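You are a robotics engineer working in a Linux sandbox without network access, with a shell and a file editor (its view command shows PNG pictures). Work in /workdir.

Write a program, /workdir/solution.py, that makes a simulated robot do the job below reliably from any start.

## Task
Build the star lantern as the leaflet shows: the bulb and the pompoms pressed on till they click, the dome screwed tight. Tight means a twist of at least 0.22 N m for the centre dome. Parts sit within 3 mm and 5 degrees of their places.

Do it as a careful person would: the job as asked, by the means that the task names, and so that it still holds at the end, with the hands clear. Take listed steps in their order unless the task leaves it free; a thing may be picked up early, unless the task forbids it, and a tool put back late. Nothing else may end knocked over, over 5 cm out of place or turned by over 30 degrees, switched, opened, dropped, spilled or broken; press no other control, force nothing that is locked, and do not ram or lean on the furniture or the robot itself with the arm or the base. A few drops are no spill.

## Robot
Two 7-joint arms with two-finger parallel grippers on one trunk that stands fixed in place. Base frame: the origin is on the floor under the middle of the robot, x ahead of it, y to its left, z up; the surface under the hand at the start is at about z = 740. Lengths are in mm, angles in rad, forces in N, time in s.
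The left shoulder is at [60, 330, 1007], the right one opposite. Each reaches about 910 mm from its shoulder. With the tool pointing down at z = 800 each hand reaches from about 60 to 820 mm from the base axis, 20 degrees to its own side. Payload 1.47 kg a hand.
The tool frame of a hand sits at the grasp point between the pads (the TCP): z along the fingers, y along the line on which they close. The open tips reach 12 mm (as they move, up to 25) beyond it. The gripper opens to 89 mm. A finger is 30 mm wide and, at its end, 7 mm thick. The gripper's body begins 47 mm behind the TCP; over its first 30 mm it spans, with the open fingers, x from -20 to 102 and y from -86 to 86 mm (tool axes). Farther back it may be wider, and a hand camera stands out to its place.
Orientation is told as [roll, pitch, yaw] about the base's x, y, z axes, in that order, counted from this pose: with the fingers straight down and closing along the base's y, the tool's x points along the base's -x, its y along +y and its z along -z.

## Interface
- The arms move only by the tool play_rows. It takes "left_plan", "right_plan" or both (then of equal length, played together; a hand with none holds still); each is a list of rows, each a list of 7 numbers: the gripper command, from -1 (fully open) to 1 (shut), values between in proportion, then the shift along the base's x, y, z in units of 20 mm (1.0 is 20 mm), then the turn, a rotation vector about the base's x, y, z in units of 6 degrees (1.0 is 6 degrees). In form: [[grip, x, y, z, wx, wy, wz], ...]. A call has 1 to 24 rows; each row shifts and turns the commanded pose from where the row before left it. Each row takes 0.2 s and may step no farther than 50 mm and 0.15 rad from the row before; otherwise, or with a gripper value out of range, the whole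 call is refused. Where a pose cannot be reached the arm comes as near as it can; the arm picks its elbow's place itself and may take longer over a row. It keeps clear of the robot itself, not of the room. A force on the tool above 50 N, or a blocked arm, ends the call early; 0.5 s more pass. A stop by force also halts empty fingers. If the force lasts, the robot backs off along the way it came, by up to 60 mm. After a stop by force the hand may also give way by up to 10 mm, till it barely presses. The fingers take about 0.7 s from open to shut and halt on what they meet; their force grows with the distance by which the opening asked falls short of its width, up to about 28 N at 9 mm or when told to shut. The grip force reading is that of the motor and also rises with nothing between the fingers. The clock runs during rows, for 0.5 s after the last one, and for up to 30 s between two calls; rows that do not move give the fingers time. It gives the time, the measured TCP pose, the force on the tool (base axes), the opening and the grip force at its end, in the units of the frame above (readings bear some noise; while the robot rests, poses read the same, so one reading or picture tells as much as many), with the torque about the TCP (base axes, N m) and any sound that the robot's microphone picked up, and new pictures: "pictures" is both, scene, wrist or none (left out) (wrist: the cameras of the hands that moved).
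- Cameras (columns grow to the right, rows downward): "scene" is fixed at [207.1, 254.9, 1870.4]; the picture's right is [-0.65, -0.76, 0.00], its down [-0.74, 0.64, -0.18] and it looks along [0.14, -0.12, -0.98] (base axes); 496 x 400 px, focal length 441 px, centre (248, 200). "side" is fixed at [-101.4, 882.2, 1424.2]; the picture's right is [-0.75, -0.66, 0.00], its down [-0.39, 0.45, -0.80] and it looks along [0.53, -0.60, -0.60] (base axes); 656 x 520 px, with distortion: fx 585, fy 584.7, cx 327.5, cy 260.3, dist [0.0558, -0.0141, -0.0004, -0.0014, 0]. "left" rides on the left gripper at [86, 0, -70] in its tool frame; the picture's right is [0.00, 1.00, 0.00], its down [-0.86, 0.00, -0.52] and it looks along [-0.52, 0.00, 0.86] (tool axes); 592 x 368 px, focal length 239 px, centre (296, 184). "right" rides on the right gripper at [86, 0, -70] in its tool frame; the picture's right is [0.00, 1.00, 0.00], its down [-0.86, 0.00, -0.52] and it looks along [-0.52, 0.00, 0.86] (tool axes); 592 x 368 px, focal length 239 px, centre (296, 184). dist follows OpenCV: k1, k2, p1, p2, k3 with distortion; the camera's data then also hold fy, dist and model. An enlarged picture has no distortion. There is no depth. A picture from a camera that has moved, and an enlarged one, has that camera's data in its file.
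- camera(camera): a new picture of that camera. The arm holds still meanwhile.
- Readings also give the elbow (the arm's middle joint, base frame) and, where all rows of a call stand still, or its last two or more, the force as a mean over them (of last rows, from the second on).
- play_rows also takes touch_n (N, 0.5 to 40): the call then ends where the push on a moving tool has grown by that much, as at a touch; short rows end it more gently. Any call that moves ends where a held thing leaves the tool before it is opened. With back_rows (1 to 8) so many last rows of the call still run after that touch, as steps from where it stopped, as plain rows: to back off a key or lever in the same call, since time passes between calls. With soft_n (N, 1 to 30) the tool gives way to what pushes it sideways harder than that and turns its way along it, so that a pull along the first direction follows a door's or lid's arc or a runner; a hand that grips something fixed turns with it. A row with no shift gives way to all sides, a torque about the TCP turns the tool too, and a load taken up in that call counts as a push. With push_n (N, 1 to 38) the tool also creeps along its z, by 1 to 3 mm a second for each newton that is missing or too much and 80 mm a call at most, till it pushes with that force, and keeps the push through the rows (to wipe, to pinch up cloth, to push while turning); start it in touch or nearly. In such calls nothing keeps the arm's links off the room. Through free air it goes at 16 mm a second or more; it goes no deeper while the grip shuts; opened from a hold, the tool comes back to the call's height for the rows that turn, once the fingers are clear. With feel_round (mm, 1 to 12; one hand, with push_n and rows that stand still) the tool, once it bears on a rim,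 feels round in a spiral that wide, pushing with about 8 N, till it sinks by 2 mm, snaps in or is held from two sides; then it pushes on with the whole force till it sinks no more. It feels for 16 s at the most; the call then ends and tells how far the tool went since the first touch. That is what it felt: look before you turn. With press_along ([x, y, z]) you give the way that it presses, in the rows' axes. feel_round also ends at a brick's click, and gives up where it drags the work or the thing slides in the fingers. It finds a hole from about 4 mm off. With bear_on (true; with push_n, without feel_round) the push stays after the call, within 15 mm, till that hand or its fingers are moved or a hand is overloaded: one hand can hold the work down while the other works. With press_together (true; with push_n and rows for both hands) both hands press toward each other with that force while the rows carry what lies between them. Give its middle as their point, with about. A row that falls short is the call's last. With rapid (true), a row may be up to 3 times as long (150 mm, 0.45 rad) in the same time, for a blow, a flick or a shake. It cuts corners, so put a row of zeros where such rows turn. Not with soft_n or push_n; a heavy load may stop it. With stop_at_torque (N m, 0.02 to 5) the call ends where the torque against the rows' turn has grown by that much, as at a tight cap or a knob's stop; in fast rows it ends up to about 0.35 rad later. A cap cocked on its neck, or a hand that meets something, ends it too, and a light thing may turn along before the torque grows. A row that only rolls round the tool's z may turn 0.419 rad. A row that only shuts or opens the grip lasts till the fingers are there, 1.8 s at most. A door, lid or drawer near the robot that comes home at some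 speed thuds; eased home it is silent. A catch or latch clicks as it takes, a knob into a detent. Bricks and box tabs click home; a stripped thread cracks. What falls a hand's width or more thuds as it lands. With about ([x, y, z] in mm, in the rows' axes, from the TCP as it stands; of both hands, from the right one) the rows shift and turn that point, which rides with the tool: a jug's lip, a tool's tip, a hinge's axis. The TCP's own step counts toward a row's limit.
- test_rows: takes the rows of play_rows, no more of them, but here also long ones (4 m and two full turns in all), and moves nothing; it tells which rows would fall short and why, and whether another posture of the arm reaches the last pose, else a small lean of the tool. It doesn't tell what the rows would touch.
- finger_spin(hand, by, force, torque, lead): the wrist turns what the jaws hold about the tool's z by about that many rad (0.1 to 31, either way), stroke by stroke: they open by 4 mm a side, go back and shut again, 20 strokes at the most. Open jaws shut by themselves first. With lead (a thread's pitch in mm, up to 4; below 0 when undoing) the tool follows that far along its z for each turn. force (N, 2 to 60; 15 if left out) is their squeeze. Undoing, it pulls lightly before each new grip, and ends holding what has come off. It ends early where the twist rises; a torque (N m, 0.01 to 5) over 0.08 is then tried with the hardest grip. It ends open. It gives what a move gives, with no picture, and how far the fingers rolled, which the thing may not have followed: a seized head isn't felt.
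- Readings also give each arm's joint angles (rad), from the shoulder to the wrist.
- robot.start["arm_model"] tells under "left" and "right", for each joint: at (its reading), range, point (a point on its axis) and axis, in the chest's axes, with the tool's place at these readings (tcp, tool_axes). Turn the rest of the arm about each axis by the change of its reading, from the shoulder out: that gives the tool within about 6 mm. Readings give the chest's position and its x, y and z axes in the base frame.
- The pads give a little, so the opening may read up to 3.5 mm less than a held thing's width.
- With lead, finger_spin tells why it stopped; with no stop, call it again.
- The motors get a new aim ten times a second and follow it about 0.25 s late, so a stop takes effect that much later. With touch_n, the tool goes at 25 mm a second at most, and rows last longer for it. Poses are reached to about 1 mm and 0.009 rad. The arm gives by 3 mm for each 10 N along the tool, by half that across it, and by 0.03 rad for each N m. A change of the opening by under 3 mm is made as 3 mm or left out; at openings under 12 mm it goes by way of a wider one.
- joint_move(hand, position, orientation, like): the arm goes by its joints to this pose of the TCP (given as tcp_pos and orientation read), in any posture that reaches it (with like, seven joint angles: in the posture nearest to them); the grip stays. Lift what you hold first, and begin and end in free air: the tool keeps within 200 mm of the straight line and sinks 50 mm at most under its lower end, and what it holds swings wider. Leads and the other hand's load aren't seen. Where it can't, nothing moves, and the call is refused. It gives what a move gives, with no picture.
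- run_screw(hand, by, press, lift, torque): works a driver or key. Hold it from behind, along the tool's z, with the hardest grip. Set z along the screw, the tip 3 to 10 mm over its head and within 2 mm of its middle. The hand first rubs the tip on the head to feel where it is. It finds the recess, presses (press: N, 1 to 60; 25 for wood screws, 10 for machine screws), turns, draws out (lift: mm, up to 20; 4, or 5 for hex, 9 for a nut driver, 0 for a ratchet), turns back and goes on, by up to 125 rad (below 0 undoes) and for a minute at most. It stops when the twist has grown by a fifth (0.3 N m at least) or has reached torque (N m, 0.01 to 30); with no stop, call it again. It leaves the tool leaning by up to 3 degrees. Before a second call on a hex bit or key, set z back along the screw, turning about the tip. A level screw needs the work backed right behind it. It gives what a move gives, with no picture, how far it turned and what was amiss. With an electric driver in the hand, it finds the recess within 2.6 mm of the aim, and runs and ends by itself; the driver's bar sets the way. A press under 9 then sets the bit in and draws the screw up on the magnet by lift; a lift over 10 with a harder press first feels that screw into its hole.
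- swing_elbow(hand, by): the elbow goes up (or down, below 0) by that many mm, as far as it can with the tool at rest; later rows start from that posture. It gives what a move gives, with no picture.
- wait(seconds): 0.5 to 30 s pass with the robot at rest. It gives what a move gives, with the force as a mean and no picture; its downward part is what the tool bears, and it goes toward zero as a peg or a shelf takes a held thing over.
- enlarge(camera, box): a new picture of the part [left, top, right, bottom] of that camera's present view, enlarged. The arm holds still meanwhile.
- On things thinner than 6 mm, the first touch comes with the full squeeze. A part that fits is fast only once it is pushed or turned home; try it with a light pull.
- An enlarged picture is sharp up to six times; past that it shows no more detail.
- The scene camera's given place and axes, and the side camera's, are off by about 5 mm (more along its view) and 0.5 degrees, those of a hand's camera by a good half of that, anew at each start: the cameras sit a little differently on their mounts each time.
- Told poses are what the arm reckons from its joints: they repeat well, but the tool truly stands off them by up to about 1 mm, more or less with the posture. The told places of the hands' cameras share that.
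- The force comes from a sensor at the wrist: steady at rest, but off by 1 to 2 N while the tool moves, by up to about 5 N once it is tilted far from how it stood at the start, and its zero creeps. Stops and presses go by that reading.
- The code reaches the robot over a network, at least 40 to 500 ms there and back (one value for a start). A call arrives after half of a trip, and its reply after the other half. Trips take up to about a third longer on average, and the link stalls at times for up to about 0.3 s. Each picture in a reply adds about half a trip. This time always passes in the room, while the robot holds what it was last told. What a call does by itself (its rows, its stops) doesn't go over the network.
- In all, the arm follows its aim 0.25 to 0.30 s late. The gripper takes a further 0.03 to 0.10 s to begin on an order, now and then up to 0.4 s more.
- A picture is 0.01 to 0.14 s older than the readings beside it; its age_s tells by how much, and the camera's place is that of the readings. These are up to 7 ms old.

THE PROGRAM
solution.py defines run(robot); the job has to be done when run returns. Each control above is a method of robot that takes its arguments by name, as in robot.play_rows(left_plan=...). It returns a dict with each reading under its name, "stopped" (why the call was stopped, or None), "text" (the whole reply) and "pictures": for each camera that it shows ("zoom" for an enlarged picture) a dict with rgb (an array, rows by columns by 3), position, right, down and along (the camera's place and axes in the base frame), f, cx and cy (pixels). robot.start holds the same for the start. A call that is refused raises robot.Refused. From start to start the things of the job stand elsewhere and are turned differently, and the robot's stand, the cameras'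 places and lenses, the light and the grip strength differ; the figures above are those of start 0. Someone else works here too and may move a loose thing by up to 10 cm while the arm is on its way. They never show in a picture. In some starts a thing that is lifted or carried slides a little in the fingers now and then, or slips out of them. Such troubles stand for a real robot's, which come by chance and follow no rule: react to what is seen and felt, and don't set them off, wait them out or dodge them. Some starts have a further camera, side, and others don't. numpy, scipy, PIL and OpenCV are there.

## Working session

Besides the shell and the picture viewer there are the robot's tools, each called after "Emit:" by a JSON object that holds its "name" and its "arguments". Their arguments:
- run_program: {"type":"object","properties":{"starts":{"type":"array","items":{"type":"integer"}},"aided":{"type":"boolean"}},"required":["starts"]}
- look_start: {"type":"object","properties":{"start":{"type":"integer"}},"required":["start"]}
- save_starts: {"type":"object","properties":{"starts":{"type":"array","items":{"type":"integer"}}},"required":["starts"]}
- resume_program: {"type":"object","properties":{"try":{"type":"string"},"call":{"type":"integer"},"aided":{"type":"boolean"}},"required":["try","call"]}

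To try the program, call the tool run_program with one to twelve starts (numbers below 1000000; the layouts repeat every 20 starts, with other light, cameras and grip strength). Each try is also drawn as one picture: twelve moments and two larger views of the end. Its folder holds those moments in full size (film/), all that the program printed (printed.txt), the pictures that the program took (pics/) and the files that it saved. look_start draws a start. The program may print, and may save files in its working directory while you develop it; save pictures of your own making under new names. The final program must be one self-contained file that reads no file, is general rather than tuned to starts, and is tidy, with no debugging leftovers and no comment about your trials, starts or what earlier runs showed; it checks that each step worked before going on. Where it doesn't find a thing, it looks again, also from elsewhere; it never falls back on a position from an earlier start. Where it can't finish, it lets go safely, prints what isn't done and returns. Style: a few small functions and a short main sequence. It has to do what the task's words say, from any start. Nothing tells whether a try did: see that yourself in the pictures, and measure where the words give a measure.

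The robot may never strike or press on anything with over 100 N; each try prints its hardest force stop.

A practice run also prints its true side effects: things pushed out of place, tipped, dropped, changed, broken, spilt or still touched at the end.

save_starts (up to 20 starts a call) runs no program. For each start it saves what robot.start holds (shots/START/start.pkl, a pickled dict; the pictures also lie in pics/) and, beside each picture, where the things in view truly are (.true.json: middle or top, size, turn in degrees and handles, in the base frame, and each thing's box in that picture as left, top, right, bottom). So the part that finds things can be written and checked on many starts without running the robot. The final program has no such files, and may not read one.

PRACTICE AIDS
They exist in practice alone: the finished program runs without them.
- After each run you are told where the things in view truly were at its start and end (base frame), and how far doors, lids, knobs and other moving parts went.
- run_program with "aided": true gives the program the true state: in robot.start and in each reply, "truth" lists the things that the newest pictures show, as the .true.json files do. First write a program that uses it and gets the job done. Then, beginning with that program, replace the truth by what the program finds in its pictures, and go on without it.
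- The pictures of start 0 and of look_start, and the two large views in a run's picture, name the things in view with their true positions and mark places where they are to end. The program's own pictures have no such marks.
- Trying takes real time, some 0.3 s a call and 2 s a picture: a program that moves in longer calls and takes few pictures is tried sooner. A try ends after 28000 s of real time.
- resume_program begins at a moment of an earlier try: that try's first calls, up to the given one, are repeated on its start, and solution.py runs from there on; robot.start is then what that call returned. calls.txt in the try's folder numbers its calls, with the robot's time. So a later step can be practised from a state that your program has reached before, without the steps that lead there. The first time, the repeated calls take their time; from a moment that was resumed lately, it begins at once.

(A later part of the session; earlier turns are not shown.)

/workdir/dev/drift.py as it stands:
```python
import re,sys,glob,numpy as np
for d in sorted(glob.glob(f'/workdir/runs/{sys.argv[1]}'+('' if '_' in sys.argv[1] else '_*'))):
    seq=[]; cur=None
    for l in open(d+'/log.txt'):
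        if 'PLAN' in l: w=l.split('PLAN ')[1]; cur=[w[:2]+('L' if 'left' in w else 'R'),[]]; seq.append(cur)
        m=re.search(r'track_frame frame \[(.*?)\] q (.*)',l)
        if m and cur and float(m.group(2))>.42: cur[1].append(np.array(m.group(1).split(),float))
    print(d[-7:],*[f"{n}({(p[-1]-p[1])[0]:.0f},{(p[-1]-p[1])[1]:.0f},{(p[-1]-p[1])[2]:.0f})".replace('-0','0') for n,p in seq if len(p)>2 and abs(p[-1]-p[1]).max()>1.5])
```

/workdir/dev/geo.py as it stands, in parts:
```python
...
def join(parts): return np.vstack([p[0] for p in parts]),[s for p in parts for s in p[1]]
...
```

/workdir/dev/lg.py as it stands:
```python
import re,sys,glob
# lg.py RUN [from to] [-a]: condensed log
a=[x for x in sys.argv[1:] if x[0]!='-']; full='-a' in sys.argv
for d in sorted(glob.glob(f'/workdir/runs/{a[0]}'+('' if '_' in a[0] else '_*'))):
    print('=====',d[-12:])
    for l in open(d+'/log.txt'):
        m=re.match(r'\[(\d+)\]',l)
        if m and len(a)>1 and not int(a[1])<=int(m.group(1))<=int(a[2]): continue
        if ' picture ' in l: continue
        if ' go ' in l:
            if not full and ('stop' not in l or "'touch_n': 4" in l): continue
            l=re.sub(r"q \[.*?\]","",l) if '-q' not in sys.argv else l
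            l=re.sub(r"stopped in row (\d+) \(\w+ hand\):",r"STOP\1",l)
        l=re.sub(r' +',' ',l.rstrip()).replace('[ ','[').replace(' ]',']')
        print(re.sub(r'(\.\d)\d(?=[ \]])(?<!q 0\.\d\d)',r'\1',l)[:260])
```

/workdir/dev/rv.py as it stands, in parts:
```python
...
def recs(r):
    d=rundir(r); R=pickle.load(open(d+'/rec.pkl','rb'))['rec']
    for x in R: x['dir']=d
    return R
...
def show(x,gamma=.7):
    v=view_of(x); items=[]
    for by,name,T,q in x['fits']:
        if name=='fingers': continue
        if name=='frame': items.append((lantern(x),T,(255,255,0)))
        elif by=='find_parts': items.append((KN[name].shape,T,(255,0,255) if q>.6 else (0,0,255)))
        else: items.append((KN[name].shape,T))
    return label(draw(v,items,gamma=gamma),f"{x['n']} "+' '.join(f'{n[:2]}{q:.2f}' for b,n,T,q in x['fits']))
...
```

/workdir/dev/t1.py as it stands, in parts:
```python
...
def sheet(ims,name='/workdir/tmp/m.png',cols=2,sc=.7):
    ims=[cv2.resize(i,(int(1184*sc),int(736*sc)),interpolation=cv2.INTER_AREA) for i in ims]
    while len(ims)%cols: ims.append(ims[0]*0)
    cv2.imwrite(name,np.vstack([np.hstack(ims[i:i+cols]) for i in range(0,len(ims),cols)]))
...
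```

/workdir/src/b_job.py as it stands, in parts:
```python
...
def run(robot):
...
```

```bash
cd /workdir; cat > dev/odd.py <<'E'
import re,sys,subprocess
# only the unusual lines of sm.py
out=subprocess.run(['python3','/workdir/dev/sm.py',sys.argv[1]],capture_output=True,text=True).stdout
sink=dict(bulb=1.5,star=9.5,halo=0,dome=6,ring=0,pomp=1.4); nf=0
for l in out.split('\n'):
    if l.startswith('=='): print(l[5:],end=' '); continue
    if 'END' in l: print(l); continue
    if not l.strip(): continue
    k=l.split()[1]; why=[]
    if '!!' in l or 'Error' in l or k not in sink: why.append('!')
    else:
        if l.count(' f.')>4 or l.count(' c.')>1 or l.count(' low')>1: why.append('retry')
        if 'F35' in l or 'F40' in l or (k=='pomp' and 'F24' in l): why.append('force')
        for m in re.findall(r'h\.\d\d\((.*?)\)',l)[:1]:
            v=[abs(float(x)) for x in m.split(',')]
            if v[0]>3 or v[1]>3: why.append('slide')
        h=[int(x) for x in re.findall(r' h\.(\d\d)',l)]
        if h and (h[-1]>h[-2]+7 or max(h)<62): why.append('hold')
        if any(int(x)<58 for x in re.findall(r' [pc]\.(\d\d)',l)): why.append('weak')
        if any(abs(float(x)-sink[k])>2.3 for x in re.findall(r'low(-?[\d.]+)',l)) and '>' not in l: why.append('height')
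    if why: print('\n   ',','.join(why),l,end=' ')
print('FEEL',out.count('FEEL'),{k:sum(1 for l in out.split('\n') if 'FEEL' in l and k in l) for k in sink})
E
python3 dev/odd.py 020; python3 dev/drift.py 020; grep -h "push_n': 15, 'stop" runs/020_start*/log.txt | sed -E "s/stopped in row ([0-9]+).*/S\1/; s/.*\] ([0-9.]+) \[.*\] (S?[0-9]*) *$/\1:\2/" | tr '\n' ' '
```

```text
 s/020_start0 
    slide,hold [204] ring L p.71 h.52(5,2,0,1) h.76(1,8,-5,1) f.55 f.58 low-0.8 f.49 f.57 c.75/0.5 
    ! [251] pomp L p.28 [254]!! the pompom is not where it was 
    height [272] pomp L p.86 h.85(-2,2,0,0) h.83(-1,1,0,0) f.47 f.53 snap FEEL low-1.0 f.52 f.56 c.67/0.6 
    retry [289] pomp R p.89 h.85(-1,1,0,0) h.82(-1,0,9,0) f.48 f.50 f.50 f.51 low0.5 snap F14 f.55 f.56 c.68/1.0 [363] END cpu 51 sim 762.9
 s/020_start1 [379] END cpu 43 sim 774.0
 /020_start11 
    force [19] bulb L p.82 h.86(0,-1,0,0) h.86(1,-2,0,0) f.64 f.70 low2.2 F14 F24 F28 snap F35 f.69 f.73 c.77/0.6 [367] END cpu 58 sim 843.5
 /020_start14 
    slide [36] star L p.80 h.80(-6,0,0,-1) h.80(-6,0,0,-1) f.66 f.71 low9.6 f.65 f.71 c.82/0.5 [352] END cpu 48 sim 696.6
 /020_start16 
    hold [238] ring L p.77 h.71(0,2,0,1) h.80 f.66 f.72 low0.3 f.65 f.65 c.75/0.9 [343] END cpu 40 sim 668.9
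 /020_start17 
    retry [254] pomp R p.81 h.87 h.87(0,0,-1,0) f.46 f.49 f.47 f.49 low2.0 snap F14 f.47 f.50 c.65/0.7 [344] END cpu 40 sim 786.0
 /020_start18 
    ! [223] ring R p.76 h.83 h.83 f.64 f.69 low-4.5 [236]!! the ring arc is out of reach h.73(0,2,0,0) h.73(0,2,-1,0) low-1.3 [386] END cpu 52 sim 811.1
 s/020_start4 
    slide [58] star L p.78 h.75(-7,-3,0,-1) h.76(-6,-4,-2,0) f.66 f.71 low9.1 f.66 f.67 c.71/0.5 [350] END cpu 43 sim 814.2
 s/020_start5 
    slide [91] star L p.81 h.82(-7,-1,0,0) h.82(-8,-1,-1,0) f.67 f.72 low10.2 f.68 f.69 c.82/1.0 
    hold [243] ring L p.80 h.65(2,2,0,1) h.82(1,3,-2,0) f.68 f.72 FEEL low-1.1 f.62 f.66 c.80/0.6 [349] END cpu 39 sim 735.6
 s/020_start6 [346] END cpu 41 sim 718.9
 s/020_start7 [342] END cpu 42 sim 742.7
 s/020_start9 
    hold [220] ring L p.70 h.65(0,1,0,1) h.73(0,0,-1,0) f.52 f.61 low-0.5 f.64 f.64 c.76/0.4 [340] END cpu 43 sim 796.2
FEEL 18 {'bulb': 5, 'star': 0, 'halo': 0, 'dome': 0, 'ring': 4, 'pomp': 9}
_start0 buL(3,0,-1) stL(2,-2,0) doL(5,-2,-1) riL(5,-1,0) poL(-3,3,-1)
_start1 doL(-9,-1,-2) poL(6,1,1)
start11 stL(-4,0,0) stL(2,-1,0) doL(3,-1,0)
start14 doL(3,-1,-1) poR(0,-2,0)
start16 doL(3,-1,-1) poR(-1,-2,0) poL(4,0,0)
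start17 buL(1,-4,0) doL(3,-1,-1) riL(3,1,-1) riL(1,-2,0) poR(0,-2,0)
start18 buL(3,0,1) doL(4,-2,0)
_start4 stL(-2,1,0) doL(5,-1,-1) riR(1,2,1)
_start5 buL(0,-3,-1) doL(2,-2,-1) riL(3,3,0)
_start6 doL(4,-1,0)
_start7 buL(3,-1,0) stL(2,-1,0) doL(4,-2,-1) poL(2,-1,0)
_start9 doL(5,0,0) riL(2,0,0) poR(1,-2,0)
134.6:S9 134.3:S4 132.3:S3 132.0:S4 134.2:S10 134.0:S4 159.5: 133.9:S9 133.3:S4 128.9:S21 128.8:S4 131.5:S16 131.2:S3 134.2:S9 133.8:S4 133.6:S11 133.1:S4 134.6:S9 134.3:S4 133.9:S4 133.9:S4 134.6:S4 132.6:S6 
```

```bash
cd /workdir; python3 dev/lg.py 020_start18 223 262 -a -q| grep -v parked | cut -c1-230 | head -34; python3 dev/lg.py 020_start0 251 289 -a | grep -E "pick|SURVEY|PLAN|feel|touch_n': 4"| cut -c1-200;  python3 dev/lg.py 020_start14 140 175 -a | grep play | cut -c1-140; cd dev;  python3 - <<'E'
from rv import *
ims=[]
for s,lo,hi in ((0,252,254),(17,258,266)):
    for x in recs(f'020_start{s}'):
        if lo<=x['n']<=hi: ims.append(show(x))
sheet(ims[:4],cols=2,sc=.65)
E
```

```text
===== /020_start18
[223] fit track_frame frame [472.4 147.5 4.7] q 0.65
[223] fit track_frame frame [472.7 147.5 4.6] q 0.66
[223] fit check ring arc [0.5 0.1 0.0 -0.0 0.1 -0.2] q 0.80
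[223] PLAN ring arc right [400.3 -149.8 752.3] -> seat [94.2 -68.4 13.3] t 476.9
[225] go r at [409.2 -148.9 870.4] wr 68 err [1.1 0.2 0.4 -0.2 0.0 -0.1] F [0.4, -0.1, 0.3] Tz -0.0 w 40.0 q [0.1 -0.1 0.4 2.5 0.1 0.8 1.9]
[226] go r {'touch_n': 5} at [407.1 -149.3 791.4] wr 68 err [-0.9 -0.1 -1.0 0.2 0.1 0.1] F [0.1, -0.6, 0.3] Tz -0.0 w 40.0 q [0.1 0.1 0.4 2.5 -0.1 0.5 2.]
[227] fit pick ring arc [392.4 -150.9 744. 4.6] q 0.76 TRUE [-0.3 0.3 0.3]
[228] go r at [408.1 -149.2 790.7] wr 67 err [-0.0 0.4 0.2 -0.2 -0.3 0.1] F [0.1, -0.5, 0.2] Tz -0.0 w 40.0 q [0.1 0.1 0.4 2.5 -0.1 0.5 2.]
[229] go r {'touch_n': 5} at [408.4 -149.7 772.6] wr 67 err [0.2 -0.0 0.5 0.2 0.1 0.1] F [0.0, -0.5, 0.6] Tz -0.0 w 40.0 q [0.1 0.1 0.4 2.5 -0.1 0.5 2.]
[231] go r at [408.2 -150. 815.2] wr 67 err [-0.2 -0.3 0.3 0.0 0. 0.] F [-0.1, -0.4, -0.4] Tz -0.0 w 18.0 q [0.1 0. 0.4 2.5 -0. 0.6 2.]
[232] go r at [579.2 83.2 814.7] wr 20 err [0.3 0.2 -0.2 -0.2 0.1 0.0] F [0.3, -0.2, 0.1] Tz -0.0 w 18.0 q [0.5 0.9 0.3 1.2 -0.2 1.1 2.9]
[233] fit see_hold ring arc [-0.1 -0.1 0.1 0. -0. -0.4] q 0.83 TRUE [-0.0 -0.3 0.7]
[233] fit see_hold ring arc [-0.1 -0.2 0.1 0. -0.0 -0.3] q 0.83 TRUE [0.0 -0.3 0.7]
[234] fit track_frame frame [474.1 147.7 4.1] q 0.64
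[234] fit track_frame frame [474.0 148.8 4.1] q 0.69
[235] go r at [578.8 82.8 812.7] wr 20 err [-0.4 -0.4 0. 0.1 -0.0 0.1] F [0.4, -0.6, 0.1] Tz -0.0 w 18.0 q [0.5 0.9 0.3 1.3 -0.2 1.1 2.9]
[236] go r {'touch_n': 4} at [579.9 83.9 810.2] wr 20 err [0.7 0.7 0.5 0.1 -0.0 -0.2] F [-0.1, -0.5, 0.2] Tz -0.0 w 18.0 q [0.5 0.9 0.3 1.2 -0.2 1.1 2.9]
[236] lowered to -4.5
[236] SETBACK the ring arc is out of reach
[237] go r at [579.8 83.7 814.4] wr 20 err [-0.1 -0.2 -0.5 -0.0 0.0 -0.0] F [0.4, -0.4, -0.1] Tz -0.0 w 18.0 q [0.5 0.9 0.3 1.2 -0.2 1.1 2.9]
[238] go r at [407.5 -149.9 815.7] wr 67 err [-0.6 -0.2 0.8 -0.2 0.0 0.2] F [0.2, -0.4, 0.1] Tz -0.0 w 18.0 q [0.1 0. 0.4 2.5 -0. 0.6 2.]
[239] go r {'touch_n': 5} at [408.8 -149.5 799.5] wr 67 err [0.6 0.1 0.3 0.1 0.0 0.1] F [0.4, -0.7, 0.1] Tz -0.0 w 18.0 q [0.1 0.1 0.4 2.5 -0. 0.6 2.]
[240] fit see_hold ring arc [-0.2 -0.4 1.5 0. -0. 0.2] q 0.73 TRUE [0.1 0.4 -0.8]
[240] fit see_hold ring arc [-0.4 -0.4 1.9 -0. -0.6 0.2] q 0.73 TRUE [0.4 0.4 -1.2]
[241] go r at [407.6 -149.3 797.1] wr 67 err [-0.1 0.6 -0.4 0.1 0.0 -0.0] F [0.5, -0.5, -0.3] Tz -0.0 w 18.0 q [0.1 0.1 0.4 2.5 -0. 0.5 2.]
[242] go r {'touch_n': 4} at [407.7 -149.3 772.3] wr 67 err [-0.0 0.6 6.6 0.1 0.0 -0.0] F [-0.4, -1.1, 2.4] Tz 0.0 w 18.0 q [0.1 0.2 0.4 2.5 -0.1 0.5 2.1] STOP15 the force on the tool changed by as much as was asked; the commanded
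[242] lowered to -1.3
[246] go r at [407.3 -149.3 870.7] wr 67 err [-0.3 0. 0.7 0. 0. 0.] F [0.5, -0.1, 0.0] Tz -0.0 w 48.0 q [0.1 -0.1 0.4 2.5 0.1 0.8 1.9]
[247] go r at [330.3 -521.1 1019.5] wr 180 err [0.3 -1.1 -0.5 0.1 -0.1 -0.2] F [0.3, -0.2, 0.3] Tz -0.0 w 48.0 q [-0.1 -0.6 -0.4 2.4 -0.2 1.3 0.2]
[249] go l at [344.4 199.2 1101.1] wr 25 err [0.4 -0.8 1.1 0.1 -0.1 -0.1] F [-0.2, -0.5, -0.6] Tz 0.0 w 48.0 q [1. -0.6 -0.4 2.2 -0.2 1.6 -2.5]
[251] fit survey frame [476.1 146.8 4.1] q 0.64
[251] fit survey frame [475.2 146.9 4.1] q 0.67
[253] go l at [330.7 520.8 1019.5] wr 180 err [0.7 0.8 -0.5 0.2 -0.0 -0.2] F [0.1, -0.3, -0.5] Tz 0.0 w 88.9 q [-0.2 -0.5 -0.3 2.4 -0.2 1.3 0.2]
[251] PLAN pompom left [524.8 -182.8 756.1] -> seat [38.6 118.9 33.3] t 521.3
[254] fit pick pompom [542.8 -184.2 744. 0.] q 0.28 TRUE [-76.7 14.2 0.3]
[272] SURVEY po0.89@582,-188 po0.89@466,-178 po0.89@350,-169 po0.84@571,-106 po0.74@408,-174
[272] PLAN pompom left [570.5 -105.5 756.1] -> seat [38.6 118.9 33.3] t 580.9
[275] fit pick pompom [568.9 -106.3 744. -0.] q 0.86 TRUE [0.2 0.1 0.1]
[285] go l {'touch_n': 4} at [547.7 337.4 796.] wr 281 err [0.1 -0.4 9.3 -0.1 0.1 -0.1] F [-0.2, 0.0, -0.5] Tz -0.0 w 24.8 STOP7 the force on the tool changed by as much as was asked; the commanded po
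[286] play {'push_n': 8, 'feel_round': 3} 3 [545.9 339.4 789.4] 280.5 [0.2, 0.3, -2.6] [-0.08, -0.02, -0.0] stopped in row 3 (left hand): it sank and bears again, or is held from two sides; the comman
[289] PLAN pompom right [581.7 -187.6 756.1] -> seat [38.6 -118.9 33.3] t 622.6
[150] play {'push_n': 6, 'stop_at_torque': 0.07} 33 [440. 160.3 824.4] 170.7 [0.2, 0.8, 0.4] [-0.09, 0.06, 0.0] stopped in row 22 (left hand
[151] play {'push_n': 15} 6 [441.5 159.6 824.1] 170.7 [-0.6, 0.0, 14.3] [-0.06, 0.16, 0.0]
[152] play {'push_n': 15, 'stop_at_torque': 0.32} 22 [441.4 159.6 823.8] 159.5 [-1.1, 0.4, 13.9] [-0.07, 0.14, 0.0]
[158] play {'push_n': 6, 'stop_at_torque': 0.07} 33 [439.3 162. 817.7] 64.9 [-1.9, 2.1, 6.7] [-0.09, 0.03, 0.0]
[165] play {'push_n': 6, 'stop_at_torque': 0.07} 33 [439.5 161.8 821.6] 65.8 [1.3, 0.6, 4.9] [-0.07, 0.09, 0.0]
[171] play {'push_n': 6, 'stop_at_torque': 0.07} 33 [438.8 160.9 822.4] 305.3 [-0.2, 0.2, 0.5] [-0.09, -0.29, -0.0] stopped in row 4 (left h
[172] play {'push_n': 19} 6 [440. 160.5 822.] 305.3 [-3.8, 0.8, 19.6] [-0.05, 0.19, 0.0]
[173] play {'push_n': 19, 'stop_at_torque': 0.32} 22 [440. 160.6 821.7] 303.9 [0.2, 0.7, 0.4] [-0.16, -0.26, 0.0] stopped in row 5 (left han
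[174] play {'push_n': 19} 6 [441.9 160. 821.6] 303.9 [-1.8, 0.7, 18.5] [-0.03, 0.25, 0.0]
[175] play {'push_n': 19, 'stop_at_torque': 0.32} 22 [441.7 160.3 821.4] 303.6 [0.0, 0.9, 0.4] [-0.13, -0.11, -0.0] stopped in row 4 (left h
```

View /workdir/tmp/m.png

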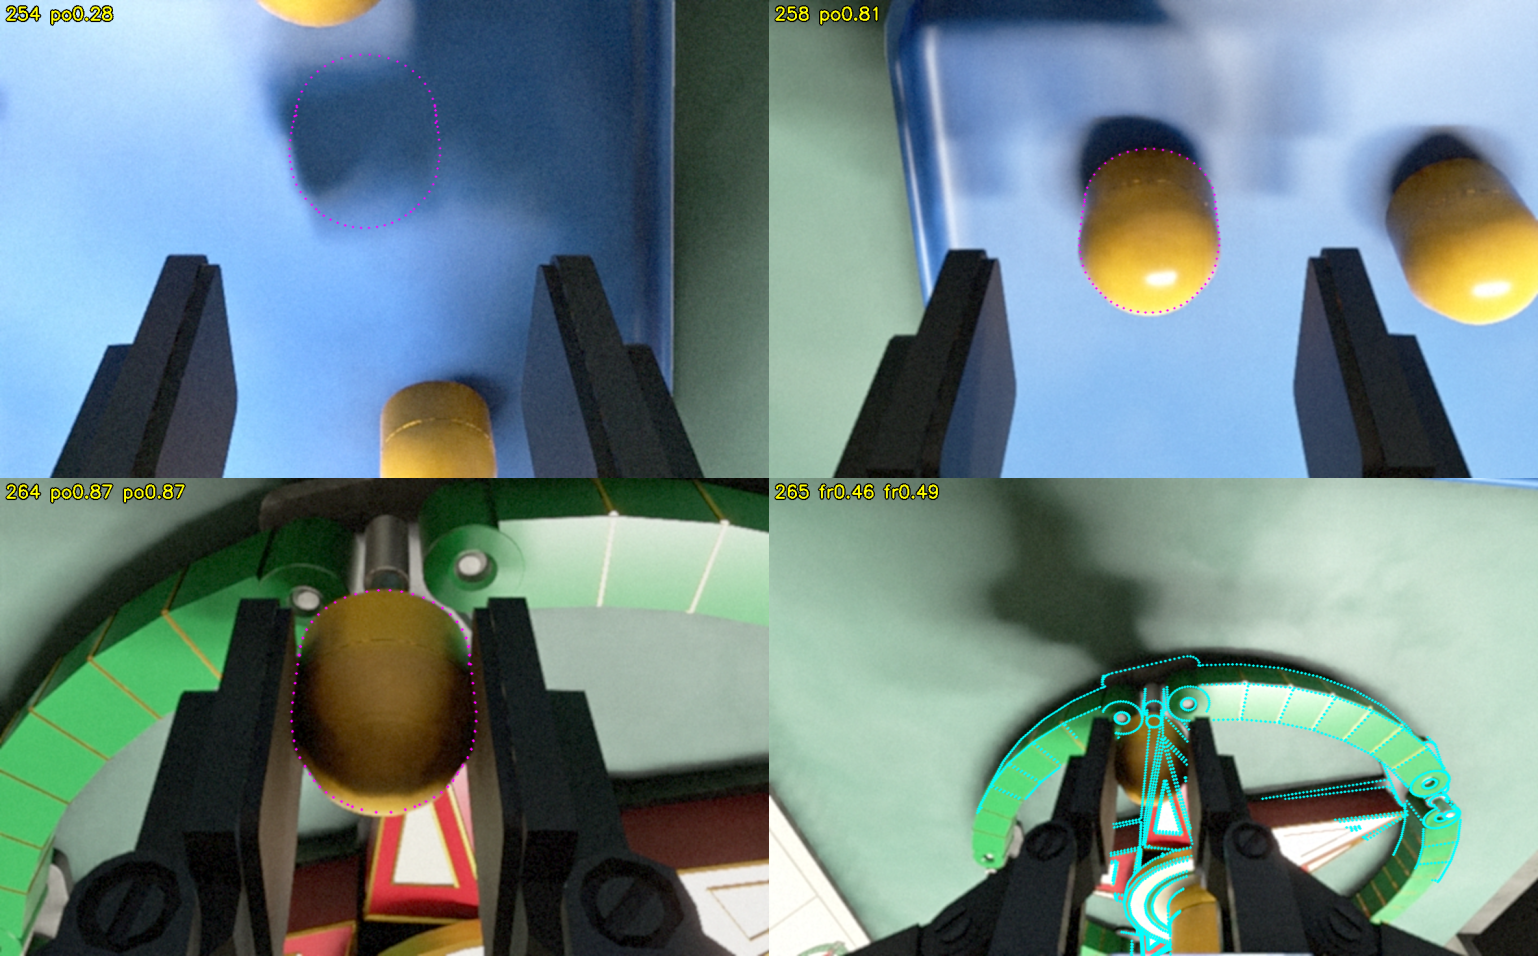

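```bash
cd /workdir && wc -l src/*.py solution.py && cat src/b_job.py
```

```text
  439 src/a_vision.py
  457 src/b_job.py
   16 src/x_dome.py
   74 src/z_debug.py
  970 solution.py
 1956 total


# ---------------------------------------------------------------- moving

CENTRE, FOCAL = np.array([296, 184]), 239       # of a hand camera, in pixels
SIDES = (0, 210), (1.6, 260), (4.7, 260), (3.1, 300)    # headings and radii of the views over the table


class Setback(Exception):
    """A step that didn't work."""


class Arm:
    def __init__(self, robot, side):
        self.robot, self.side = robot, side
        self.shoulder = np.array([60, 330 if side == 'left' else -330, 1007])
        self.mount, self.opening, self.held, self.heard = None, 89, None, ''
        self.read(robot.start)

    def read(self, reply):
        self.tool = pose(*reply[self.side + '_tcp_pos'])
        self.tool[:3, :3] = Rotation.from_euler('xyz', reply[self.side + '_orientation']).as_matrix() @ DOWN[:3, :3]
        self.width, self.force, self.joints = (reply[f'{self.side}_{key}'] for key in ('width', 'force', 'joint angles'))
        self.heard += reply['text'].partition('heard:')[2]

    def bearing(self, T):
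        return np.arctan2(*(T[:2, 3] - self.shoulder[:2])[::-1])

    def wrist(self, T):
        """How far the wrist stands from its clockwise end at this pose, out of one turn."""
        return (np.arctan2(-T[0, 1], T[1, 1]) - self.bearing(T)) % (2 * pi)

    def swing(self, T):
        """The turn about the vertical that takes the tool to T without passing the wrist's end."""
        return self.wrist(T) + self.bearing(T) - self.wrist(self.tool) - self.bearing(self.tool)

    def reaches(self, T):
        x, y, z = at(T, (0, 0, -247)) - self.shoulder
        return np.hypot(np.hypot(x, y) - 76, z) < 628 and abs(self.wrist(T) - pi) < radians(160)

    def play(self, steps, **options):
        """Play rows of shifts and turns. Tells why they were stopped, if they were."""
        rows = [[1 - self.opening / 44.5, *map(float, step)] for step in steps / np.repeat([20, radians(6)], 3)]
        for first in range(0, len(rows), 24):
            reply = self.robot.play_rows(**{self.side + '_plan': rows[first:first + 24]}, **options)
            self.read(reply)
            if self.held and abs(self.width - self.held.width) > 4:
                kind, self.held = self.held, None
                raise Setback(f'the {kind.name} is not in the fingers')
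            if reply['stopped']:
                return reply['stopped']
        return ''

    def go(self, T, step=45, **options):
        """Move the tool straight to T. Tells why it was stopped, if it was."""
        shift, swing = (T - self.tool)[:3, 3], self.swing(T)
        lean = turn_of(T @ inv(self.tool) @ pose(rz=-swing))
        count = 1 + int(max(norm(shift) / step, (abs(swing) + norm(lean)) / 0.14))
        if options:     # a touch is measured from the start of its call, so there must be only one
            count = min(count, 24)
        way = [pose(0, 0, 0, *lean * t) @ pose(rz=swing * t) for t in np.linspace(0, 1, count + 1)]
        return self.play([[*shift / count, *turn_of(b @ inv(a))] for a, b in zip(way, way[1:])], **options)

    def travel(self, T, step=45):
        """Move through free air."""
        if self.go(T, step) or norm((T - self.tool)[:3, 3]) > 10:
            raise Setback(f'the {self.side} arm did not get through')

    def descend(self, T):
        """Move down slowly, where nothing should be in the way."""
        if self.go(T, 5, touch_n=5) or self.force[2] > 3.5:
            raise Setback(f'the {self.side} hand met something on its way down')

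    def inward(self):
        """The horizontal direction toward the shoulder. A push from below bends the arm the other way."""
        return unit((self.shoulder - self.tool[:3, 3]) * (1, 1, 0))

    def park(self):
        """Go to the side of the table, with the elbow in its usual place."""
        side = np.sign(self.shoulder[1])
        self.rise()
        self.travel(pose(330, side * 520, 1020, rz=self.bearing(pose(330, side * 520)) + pi) @ DOWN)
        if abs(self.joints[0]) > 1.5:
            self.read(self.robot.joint_move(
                hand=self.side, position=self.tool[:3, 3].tolist(), like=[0, -0.4, 0, 2.2, 0, 1, 0],
                orientation=Rotation.from_matrix((self.tool @ DOWN)[:3, :3]).as_euler('xyz').tolist()))

    def rise(self, z=TRAVEL):
        if self.tool[2, 3] < z - 1:
            self.go(raised(self.tool, z), 15)

    def grip(self, opening, held=None):
        """Set the fingers' opening; held is the kind of part that they should then hold."""
        self.held = held
        if opening != self.opening:
            self.opening = opening
            self.play(np.zeros((1, 6)))

    def let_go(self):
        """Lower what the hand holds till it rests on something, and come away."""
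        if self.held:
            with suppress(Setback):
                self.go(raised(self.tool, TABLE + tip(self.width)), 3, touch_n=4)
        if self.width > 5:
            self.grip(max(self.opening, min(89, self.width + 8)))
        self.rise()

    def picture(self, middle, half):
        """An enlarged picture around a pixel; half is its share of the whole view."""
        half = min(half, 1) * CENTRE
        middle = np.clip(middle, half, 2 * CENTRE - half)
        return self.robot.enlarge(camera=self.side, box=np.r_[middle - half, middle + half].tolist())['pictures']['zoom']

    def look(self, target, radius, load=Shape()):
        """A view of what lies within radius of a point; the fingers and their load are in the way."""
        camera = self.tool @ self.mount
        x, y, z = at(inv(camera), target)
        picture = self.picture(CENTRE + np.array([x, y]) * FOCAL / z, radius * FOCAL / z / CENTRE[1])
        return View(picture, camera, (load + fingers(self.width)).moved(self.tool))

    def calibrate(self):
        """Find where the camera sits on the hand, from a picture of the fingers."""
        self.grip(55)
        picture, told = self.picture(CENTRE + (0, 75), 0.42), np.eye(4)
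        told[:3] = np.transpose([picture[key] for key in ('right', 'down', 'along', 'position')])
        told[:3, :3] = Rotation.from_matrix(told[:3, :3]).as_matrix()
        view, edges = View(picture, told, Shape()), Shape(fingers(self.width).edges)
        seen = view.search(edges, self.tool, (12, 9, 12, 0, 0, 0), 1)
        seen, agreement = view.refine(edges, seen, (3, 3, 3, 0.002, 0.002, 0.002), 1.5)
        if agreement < 0.7:
            raise Setback(f'the {self.side} camera does not show its fingers clearly')
        self.mount = inv(seen) @ told


# ---------------------------------------------------------------- building

class Job:
    def __init__(self, robot):
        self.arms = Arm(robot, 'left'), Arm(robot, 'right')
        self.frame = pose(490, 200, TABLE)      # pose of the frame; until it is found, the middle of the search
        self.fitted = []        # parts on it, with poses in its own frame
        self.loose = []         # parts that were seen lying about
        self.spots = []         # where parts lay before they were taken

    def lantern(self):
        return sum((part.shape for part in self.fitted), FRAME)

    def free_seats(self, kind):
        return [seat for seat in kind.seats if not any(part.pose is seat for part in self.fitted)]

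    def spare(self, kind):
        """As many loose parts of this kind as are still needed, the surest first."""
        parts = sorted((part for part in self.loose if part.kind is kind), key=lambda part: -part.agreement)
        return parts[:len(self.free_seats(kind))]

    def obstacles(self):
        return np.vstack([at(self.frame, self.lantern().points)] + [part.shape.points for part in self.loose])

    def top_near(self, start, end, margin):
        """Height of the tallest thing within margin of the way from start to end."""
        points, way = self.obstacles(), (end - start)[:2]
        across = points[:, :2] - start[:2]
        across -= np.outer((across @ way / (way @ way + 1e-9)).clip(0, 1), way)
        return points[norm(across, axis=1) < margin, 2].max(initial=TRAY + 6)

    def make_room(self, arm):
        """Take the other arm out of the way, and get this one ready to travel."""
        for each in self.arms:
            if abs(each.joints[0]) > 1.9 or each is not arm and norm(abs(each.tool[:2, 3]) - (330, 520)) > 10:
                each.park()
        arm.rise()

    def overview(self, x, y, heading, radius):
        """A view of the table around a place, from about this side."""
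        arm = self.arms[int(y < 0)]
        self.make_room(arm)
        turns = np.sign(y) * (heading + np.arange(25) / 4)
        arm.travel(next(filter(arm.reaches, (pose(x, y, 1100, rz=turn) @ pose(x=-130) @ DOWN for turn in turns))))
        if arm.mount is None:
            arm.calibrate()
        arm.grip(89)
        return arm.look((x - 20, y, TABLE), radius)

    def find_frame(self, view, span, target=(0, 0, 0)):
        """Look for the frame within span of where it was, most exactly at a point on it. Tells whether it was found."""
        lantern, frame = self.lantern(), self.frame
        if span:
            frame = view.search(lantern, frame, (span, span, 0, 0, 0, min(span / 120, pi / 5)), min(span / 5, 7))
        frame, _ = view.fit(lantern, frame, (7, 7, 0, 0, 0, 0.08 if span else 0.04), 2)
        exact, agreement = view.refine(lantern, frame, (2, 2, 1.5, 0.008, 0.008, 0.01), 1.2)
        if agreement < (0.36 if span else 0.5):
            return False
        level = pose(rz=turn_of(exact @ inv(frame))[2]) @ frame
        self.frame = pose(*(at(exact, target) - at(level, target))[:2]) @ level
        return True

    def track_frame(self, arm, target, load=Shape()):
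        """Measure the frame's pose anew, looking at a point on it, from higher up if need be. Gives that view."""
        for height, radius, span in (0, 90, 0), (0, 130, 20), (1050, 260, 130):
            arm.rise(height)
            view = arm.look(at(self.frame, target), radius, load)
            if self.find_frame(view, span, target):
                return view
        raise Setback('the frame is not where it was')

    def survey(self, kind, sides):
        """Look for the frame and the loose parts, from more of the sides if one of this kind is missing."""
        for heading, radius in sides:
            for y in 200, -130, 530:
                view = self.overview(np.clip(self.frame[0, 3], 450, 530), y, heading, radius)
                if y == 200 and not self.find_frame(view, 200):
                    break
                view.screen += self.lantern().moved(self.frame)
                found = find_parts(view)
                self.loose = found + [old for old in self.loose if all(norm(old.middle - p.middle) > 20 for p in found)]
            else:
                if len(self.spare(kind)) == len(self.free_seats(kind)):
                    return
        raise Setback(f'the frame or a {kind.name} was not found')

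    def tool_poses(self, arm, kind, place, hold):
        """The poses within the arm's reach that have a part, held so, at a place."""
        return [T for T in (place @ turn @ inv(hold) for turn in kind.turns) if arm.reaches(T)]

    def overhang(self, T):
        """How far the hand stands out behind the frame, where the leaflet is."""
        return max(0, at(T, PALM.solids[0][1])[:, 0].max() - self.frame[0, 3] - 150)

    def best_pose(self, arm, kind, place, hold):
        """Of those poses the one with most room around the hand and the least turning."""
        hand, points = fingers(kind.opening) + PALM, self.obstacles()
        points = points[norm(points - place[:3, 3], axis=1) < 170][::3]
        poses = self.tool_poses(arm, kind, place, hold)
        if not poses:
            raise Setback(f'the {kind.name} is out of reach')
        return min(poses, key=lambda T: abs(arm.swing(T)) + self.overhang(T) / 10
                   - min(hand.gap(at(inv(T), points)), 6))

    def plan(self, kind):
        """Choose arm, part, hold and goal: a seat, or else a spot from which the other arm can go on."""
        seats = [Part(kind, seat) for seat in self.free_seats(kind)]
        spots = [Part(kind, raised(pose(*spot.middle - at(spot.pose, kind.middle)) @ spot.pose, spot.pose[2, 3]))
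                 for spot in self.spots if spot.kind.radius >= kind.radius]
        options = []
        for arm, part, hold in product(self.arms, self.spare(kind), kind.holds):
            if not self.tool_poses(arm, kind, part.pose, hold):
                continue
            other = self.arms[arm is self.arms[0]]
            remote = norm(part.middle - other.shoulder)
            for seat in seats:
                for T in self.tool_poses(arm, kind, self.frame @ seat.pose, hold):
                    options.append((5 * self.overhang(T) - remote - norm(T[:3, 3] - other.shoulder), arm, part, hold, seat))
            for spot in spots:
                places = spot.pose, self.frame @ seats[0].pose
                if (self.tool_poses(arm, kind, spot.pose, hold) and self.top_near(spot.middle, spot.middle, 30) < TRAY + 7
                        and any(all(self.tool_poses(other, kind, place, h) for place in places) for h in kind.holds)):
                    options.append((1000 - remote + norm(spot.middle - other.shoulder), arm, part, hold, spot))
        if not options:
            raise Setback(f'no {kind.name} can be brought to its place')
        return min(options, key=lambda option: option[0])[1:]

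    def pick(self, arm, part, hold):
        """Take a loose part, after a last look from just above. Gives it as seen there, and how it is held."""
        kind = part.kind
        above = self.top_near(part.middle, part.middle, 70) + tip(kind.opening) + 8
        self.loose.remove(part)
        self.make_room(arm)
        arm.opening = kind.opening
        grasp = self.best_pose(arm, kind, part.pose, hold)
        arm.travel(raised(grasp, TRAVEL))
        arm.descend(raised(grasp, above))
        part = arm.look(part.middle, kind.radius + 30).locate(part, 15, 0.2)
        if not part.sure:
            raise Setback(f'the {kind.name} is not where it was')
        grasp = self.best_pose(arm, kind, part.pose, hold)
        arm.travel(raised(grasp, above - 2))
        arm.descend(grasp)
        arm.grip(0, kind)
        self.spots.append(part)
        return part, pose(z=(arm.tool - grasp)[2, 3]) @ hold

    def carry(self, arm, hold, place):
        """Bring the held part to just above a place."""
        kind = arm.held
        T = self.best_pose(arm, kind, place, hold)
        start, end = at(arm.tool @ hold, kind.middle), at(place, kind.middle)
        hang = (T - place)[2, 3] + 10
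        high = hang + self.top_near(start, end, max(kind.radius, 40) + 20)
        arm.rise(high)
        arm.travel(raised(T, high), 30)
        low = hang + self.top_near(end, end, kind.radius + 5)
        if low < high - 5:
            arm.descend(raised(T, low))

    def lower(self, arm, hold, place, stop_above, feel=False):
        """Lower the held part toward a place till it touches. Gives its height over that place."""
        T = min(self.tool_poses(arm, arm.held, place, hold) or [arm.tool], key=lambda T: abs(arm.swing(T)))
        arm.go(raised(T, arm.tool[2, 3] - 2))
        if arm.go(pose(z=stop_above) @ T, 2, touch_n=4) and feel and (arm.tool - T)[2, 3] > arm.held.sink + 2:
            arm.play(np.zeros((3, 6)), push_n=8, feel_round=3)
        return (arm.tool - T)[2, 3]

    def set_down(self, arm, hold, spot):
        self.carry(arm, hold, spot.pose)
        self.lower(arm, see_hold(arm, hold), spot.pose, -8)
        arm.grip(spot.kind.opening)
        self.loose.append(Part(spot.kind, spot.pose, 1))

    def seat(self, arm, hold, part):
        """Bring the held part onto its seat, which it should meet at a known height."""
        kind, seen = part.kind, hold
        for _ in range(4):
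            self.carry(arm, seen, self.frame @ part.pose)
            seen, aimed, hover = see_hold(arm, hold), self.frame, arm.tool
            self.track_frame(arm, part.middle, kind.shape.moved(seen))
            if norm((self.frame - aimed)[:3, 3]) + norm((arm.tool - hover)[:3, 3]) < 12:
                arm.heard = ''
                drop = kind is POINT
                height = self.lower(arm, seen, self.frame @ part.pose, kind.sink - (1 if drop else 5), not drop)
                if abs(height - kind.sink) < 3:
                    return
        raise Setback(f'the {kind.name} did not go onto its seat')

    def draw_nearer(self, arm):
        """Slide the lantern, held by its dome, toward the robot if a stud is at the end of the arms' reach."""
        studs = at(self.frame, [seat[:3, 3] for seat in POMPOM.seats])
        excess = max(min(norm((stud - each.shoulder)[:2]) for each in self.arms) for stud in studs) - 680
        if excess > 0:
            arm.go(pose(x=-excess) @ arm.tool, 3, touch_n=12)
            self.frame = pose(*(arm.tool - self.frame)[:2, 3]) @ self.frame

    def check(self, arm, part):
        """Look whether a part that was let go sits in its place."""
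        others = self.lantern()
        self.fitted.append(part)
        for height in TRAVEL, 940, 1010:
            arm.rise(height)
            view = self.track_frame(arm, part.middle)
            view.screen += others.moved(self.frame)
            place = self.frame @ part.pose
            seen, agreement = view.refine(part.kind.shape, place, (1, 1, 0.5, 0.01, 0.01, 0.02 * (not part.kind.round)))
            if agreement > 0.45 and norm(at(seen - place, part.kind.middle)) < 3:
                return
        self.fitted.remove(part)
        raise Setback(f'the {part.kind.name} does not sit in its place')

    def move_one(self, kind):
        """Fit one part of this kind, or hand it on to the other arm."""
        arm, part, hold, goal = self.plan(kind)
        part, hold = self.pick(arm, part, hold)
        if not any(goal.pose is seat for seat in kind.seats):
            return self.set_down(arm, hold, goal)
        try:
            self.seat(arm, hold, goal)
        except Setback:
            if arm.held:
                self.set_down(arm, hold, part)
            raise
        if kind in (BULB, POMPOM):
            press_home(arm, kind)
        if kind is DOME:
            screw_tight(arm, self.frame[:3, 3])
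            self.draw_nearer(arm)
        arm.grip(kind.width + 7 if kind is POINT else kind.opening)
        self.check(arm, goal)

    def fit_all(self, kind):
        """Fit every part of this kind; after a setback, look around and try again. Tells whether it worked."""
        setbacks, lost = 0, False
        for _ in range(2 * len(kind.seats) + 6):
            try:
                if lost or len(self.spare(kind)) < len(self.free_seats(kind)):
                    self.survey(kind, np.roll(SIDES, -max(setbacks - 1, 0), 0))
                lost = False
                self.move_one(kind)
            except Setback as setback:
                print(setback)
                setbacks, lost = setbacks + 1, True
                for arm in self.arms:
                    arm.let_go()
            if setbacks == 5 or not self.free_seats(kind):
                break
        return not self.free_seats(kind)


def see_hold(arm, hold):
    """How the held part sits in the fingers now: it may have slid along them, sunk or tipped."""
    kind = arm.held
    view = arm.look(at(arm.tool @ hold, kind.middle), kind.radius + 20)
    pivot = pose(y=at(hold, (-109.1, 0, 0))[1] if kind is ARC else 0, z=15)
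    shape, start = kind.shape.moved(inv(pivot) @ hold), arm.tool @ pivot
    slide = np.array([3, 0.3, 0, 0, 0, 0.3] if kind is ARC else [18, 0.3, 0, 0, 0, 0 if kind.round else 0.03])
    level, agreement = view.fit(shape, start, slide + (0, 0, 1, 0, 0, 0), 1)
    rough = view.search(shape, start, slide + (0, 0, 10, 0, 0.3, 0), 1.5 + kind.radius / 50)
    free, better = view.fit(shape, rough, np.minimum(slide, (2, 1, 0, 0, 0, 0.03)) + (0, 0, 2, 0, 0.1, 0), 1)
    return pivot @ inv(start) @ (free if better > agreement + 0.08 else level) @ inv(pivot) @ hold


def press_home(arm, kind):
    """Press the held part on till it clicks; with the fingertips if the grip alone won't do."""
    def press(T, forces):
        for force in forces:
            if 'snap' not in arm.heard:
                arm.go(pose(*8 * arm.inward() - (0, 0, 23)) @ T, 1.1, touch_n=force)

    grasp = arm.tool
    press(grasp, (14, 24))
    if 'snap' not in arm.heard:
        top = pose(z=2 * kind.middle[2] - kind.grip[1] + tip(0)) @ grasp
        arm.grip(kind.opening)
        arm.go(pose(z=8) @ top, 10)
        arm.grip(0)
        press(top, (28, 35, 40))
        arm.go(pose(z=20) @ top, 10)
    if 'snap' not in arm.heard:
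        raise Setback(f'the {kind.name} did not click')


def screw_tight(arm, hub):
    """Screw the held dome down in strokes and tighten it, twice over, pressing the frame onto the table."""
    def twist(angle, step, **options):
        return 'torque' in arm.play(np.tile([0, 0, 0, 0, 0, -step], (int(angle / step), 1)), **options)

    def grip_anew(middle):
        arm.grip(DOME.width + 18)
        arm.play(np.zeros((3, 6)))
        arm.go(pose(*middle[:2], TABLE + 86, rz=arm.bearing(arm.tool) + radians(330)) @ DOWN)
        arm.grip(0, DOME)

    def tighten(push):
        arm.play(np.tile([*arm.inward() * push / 40, 0, 0, 0], (6, 1)), push_n=push)
        return twist(0.2, 0.009, push_n=push, stop_at_torque=0.32)

    push = 15
    for stroke in range(8):
        grip_anew(arm.tool[:3, 3] if stroke else hub)
        if twist(radians(265), 0.14, push_n=6, stop_at_torque=0.07):
            if tighten(push) and tighten(push):
                return
            push = min(push + 4, 23)
    raise Setback('the dome did not come tight')


def run(robot):
    job = Job(robot)
    try:
        for kind in STEPS:
            if not job.fit_all(kind):
                break
        for arm in job.arms:
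            arm.park()
    except (Setback, robot.Refused) as trouble:
        print(trouble)
        for arm in job.arms:
            arm.let_go()
    missing = [f'{len(job.free_seats(kind))} x {kind.name}' for kind in STEPS if job.free_seats(kind)]
    print('Not fitted: ' + ', '.join(missing) if missing else 'The lantern is built.')
```

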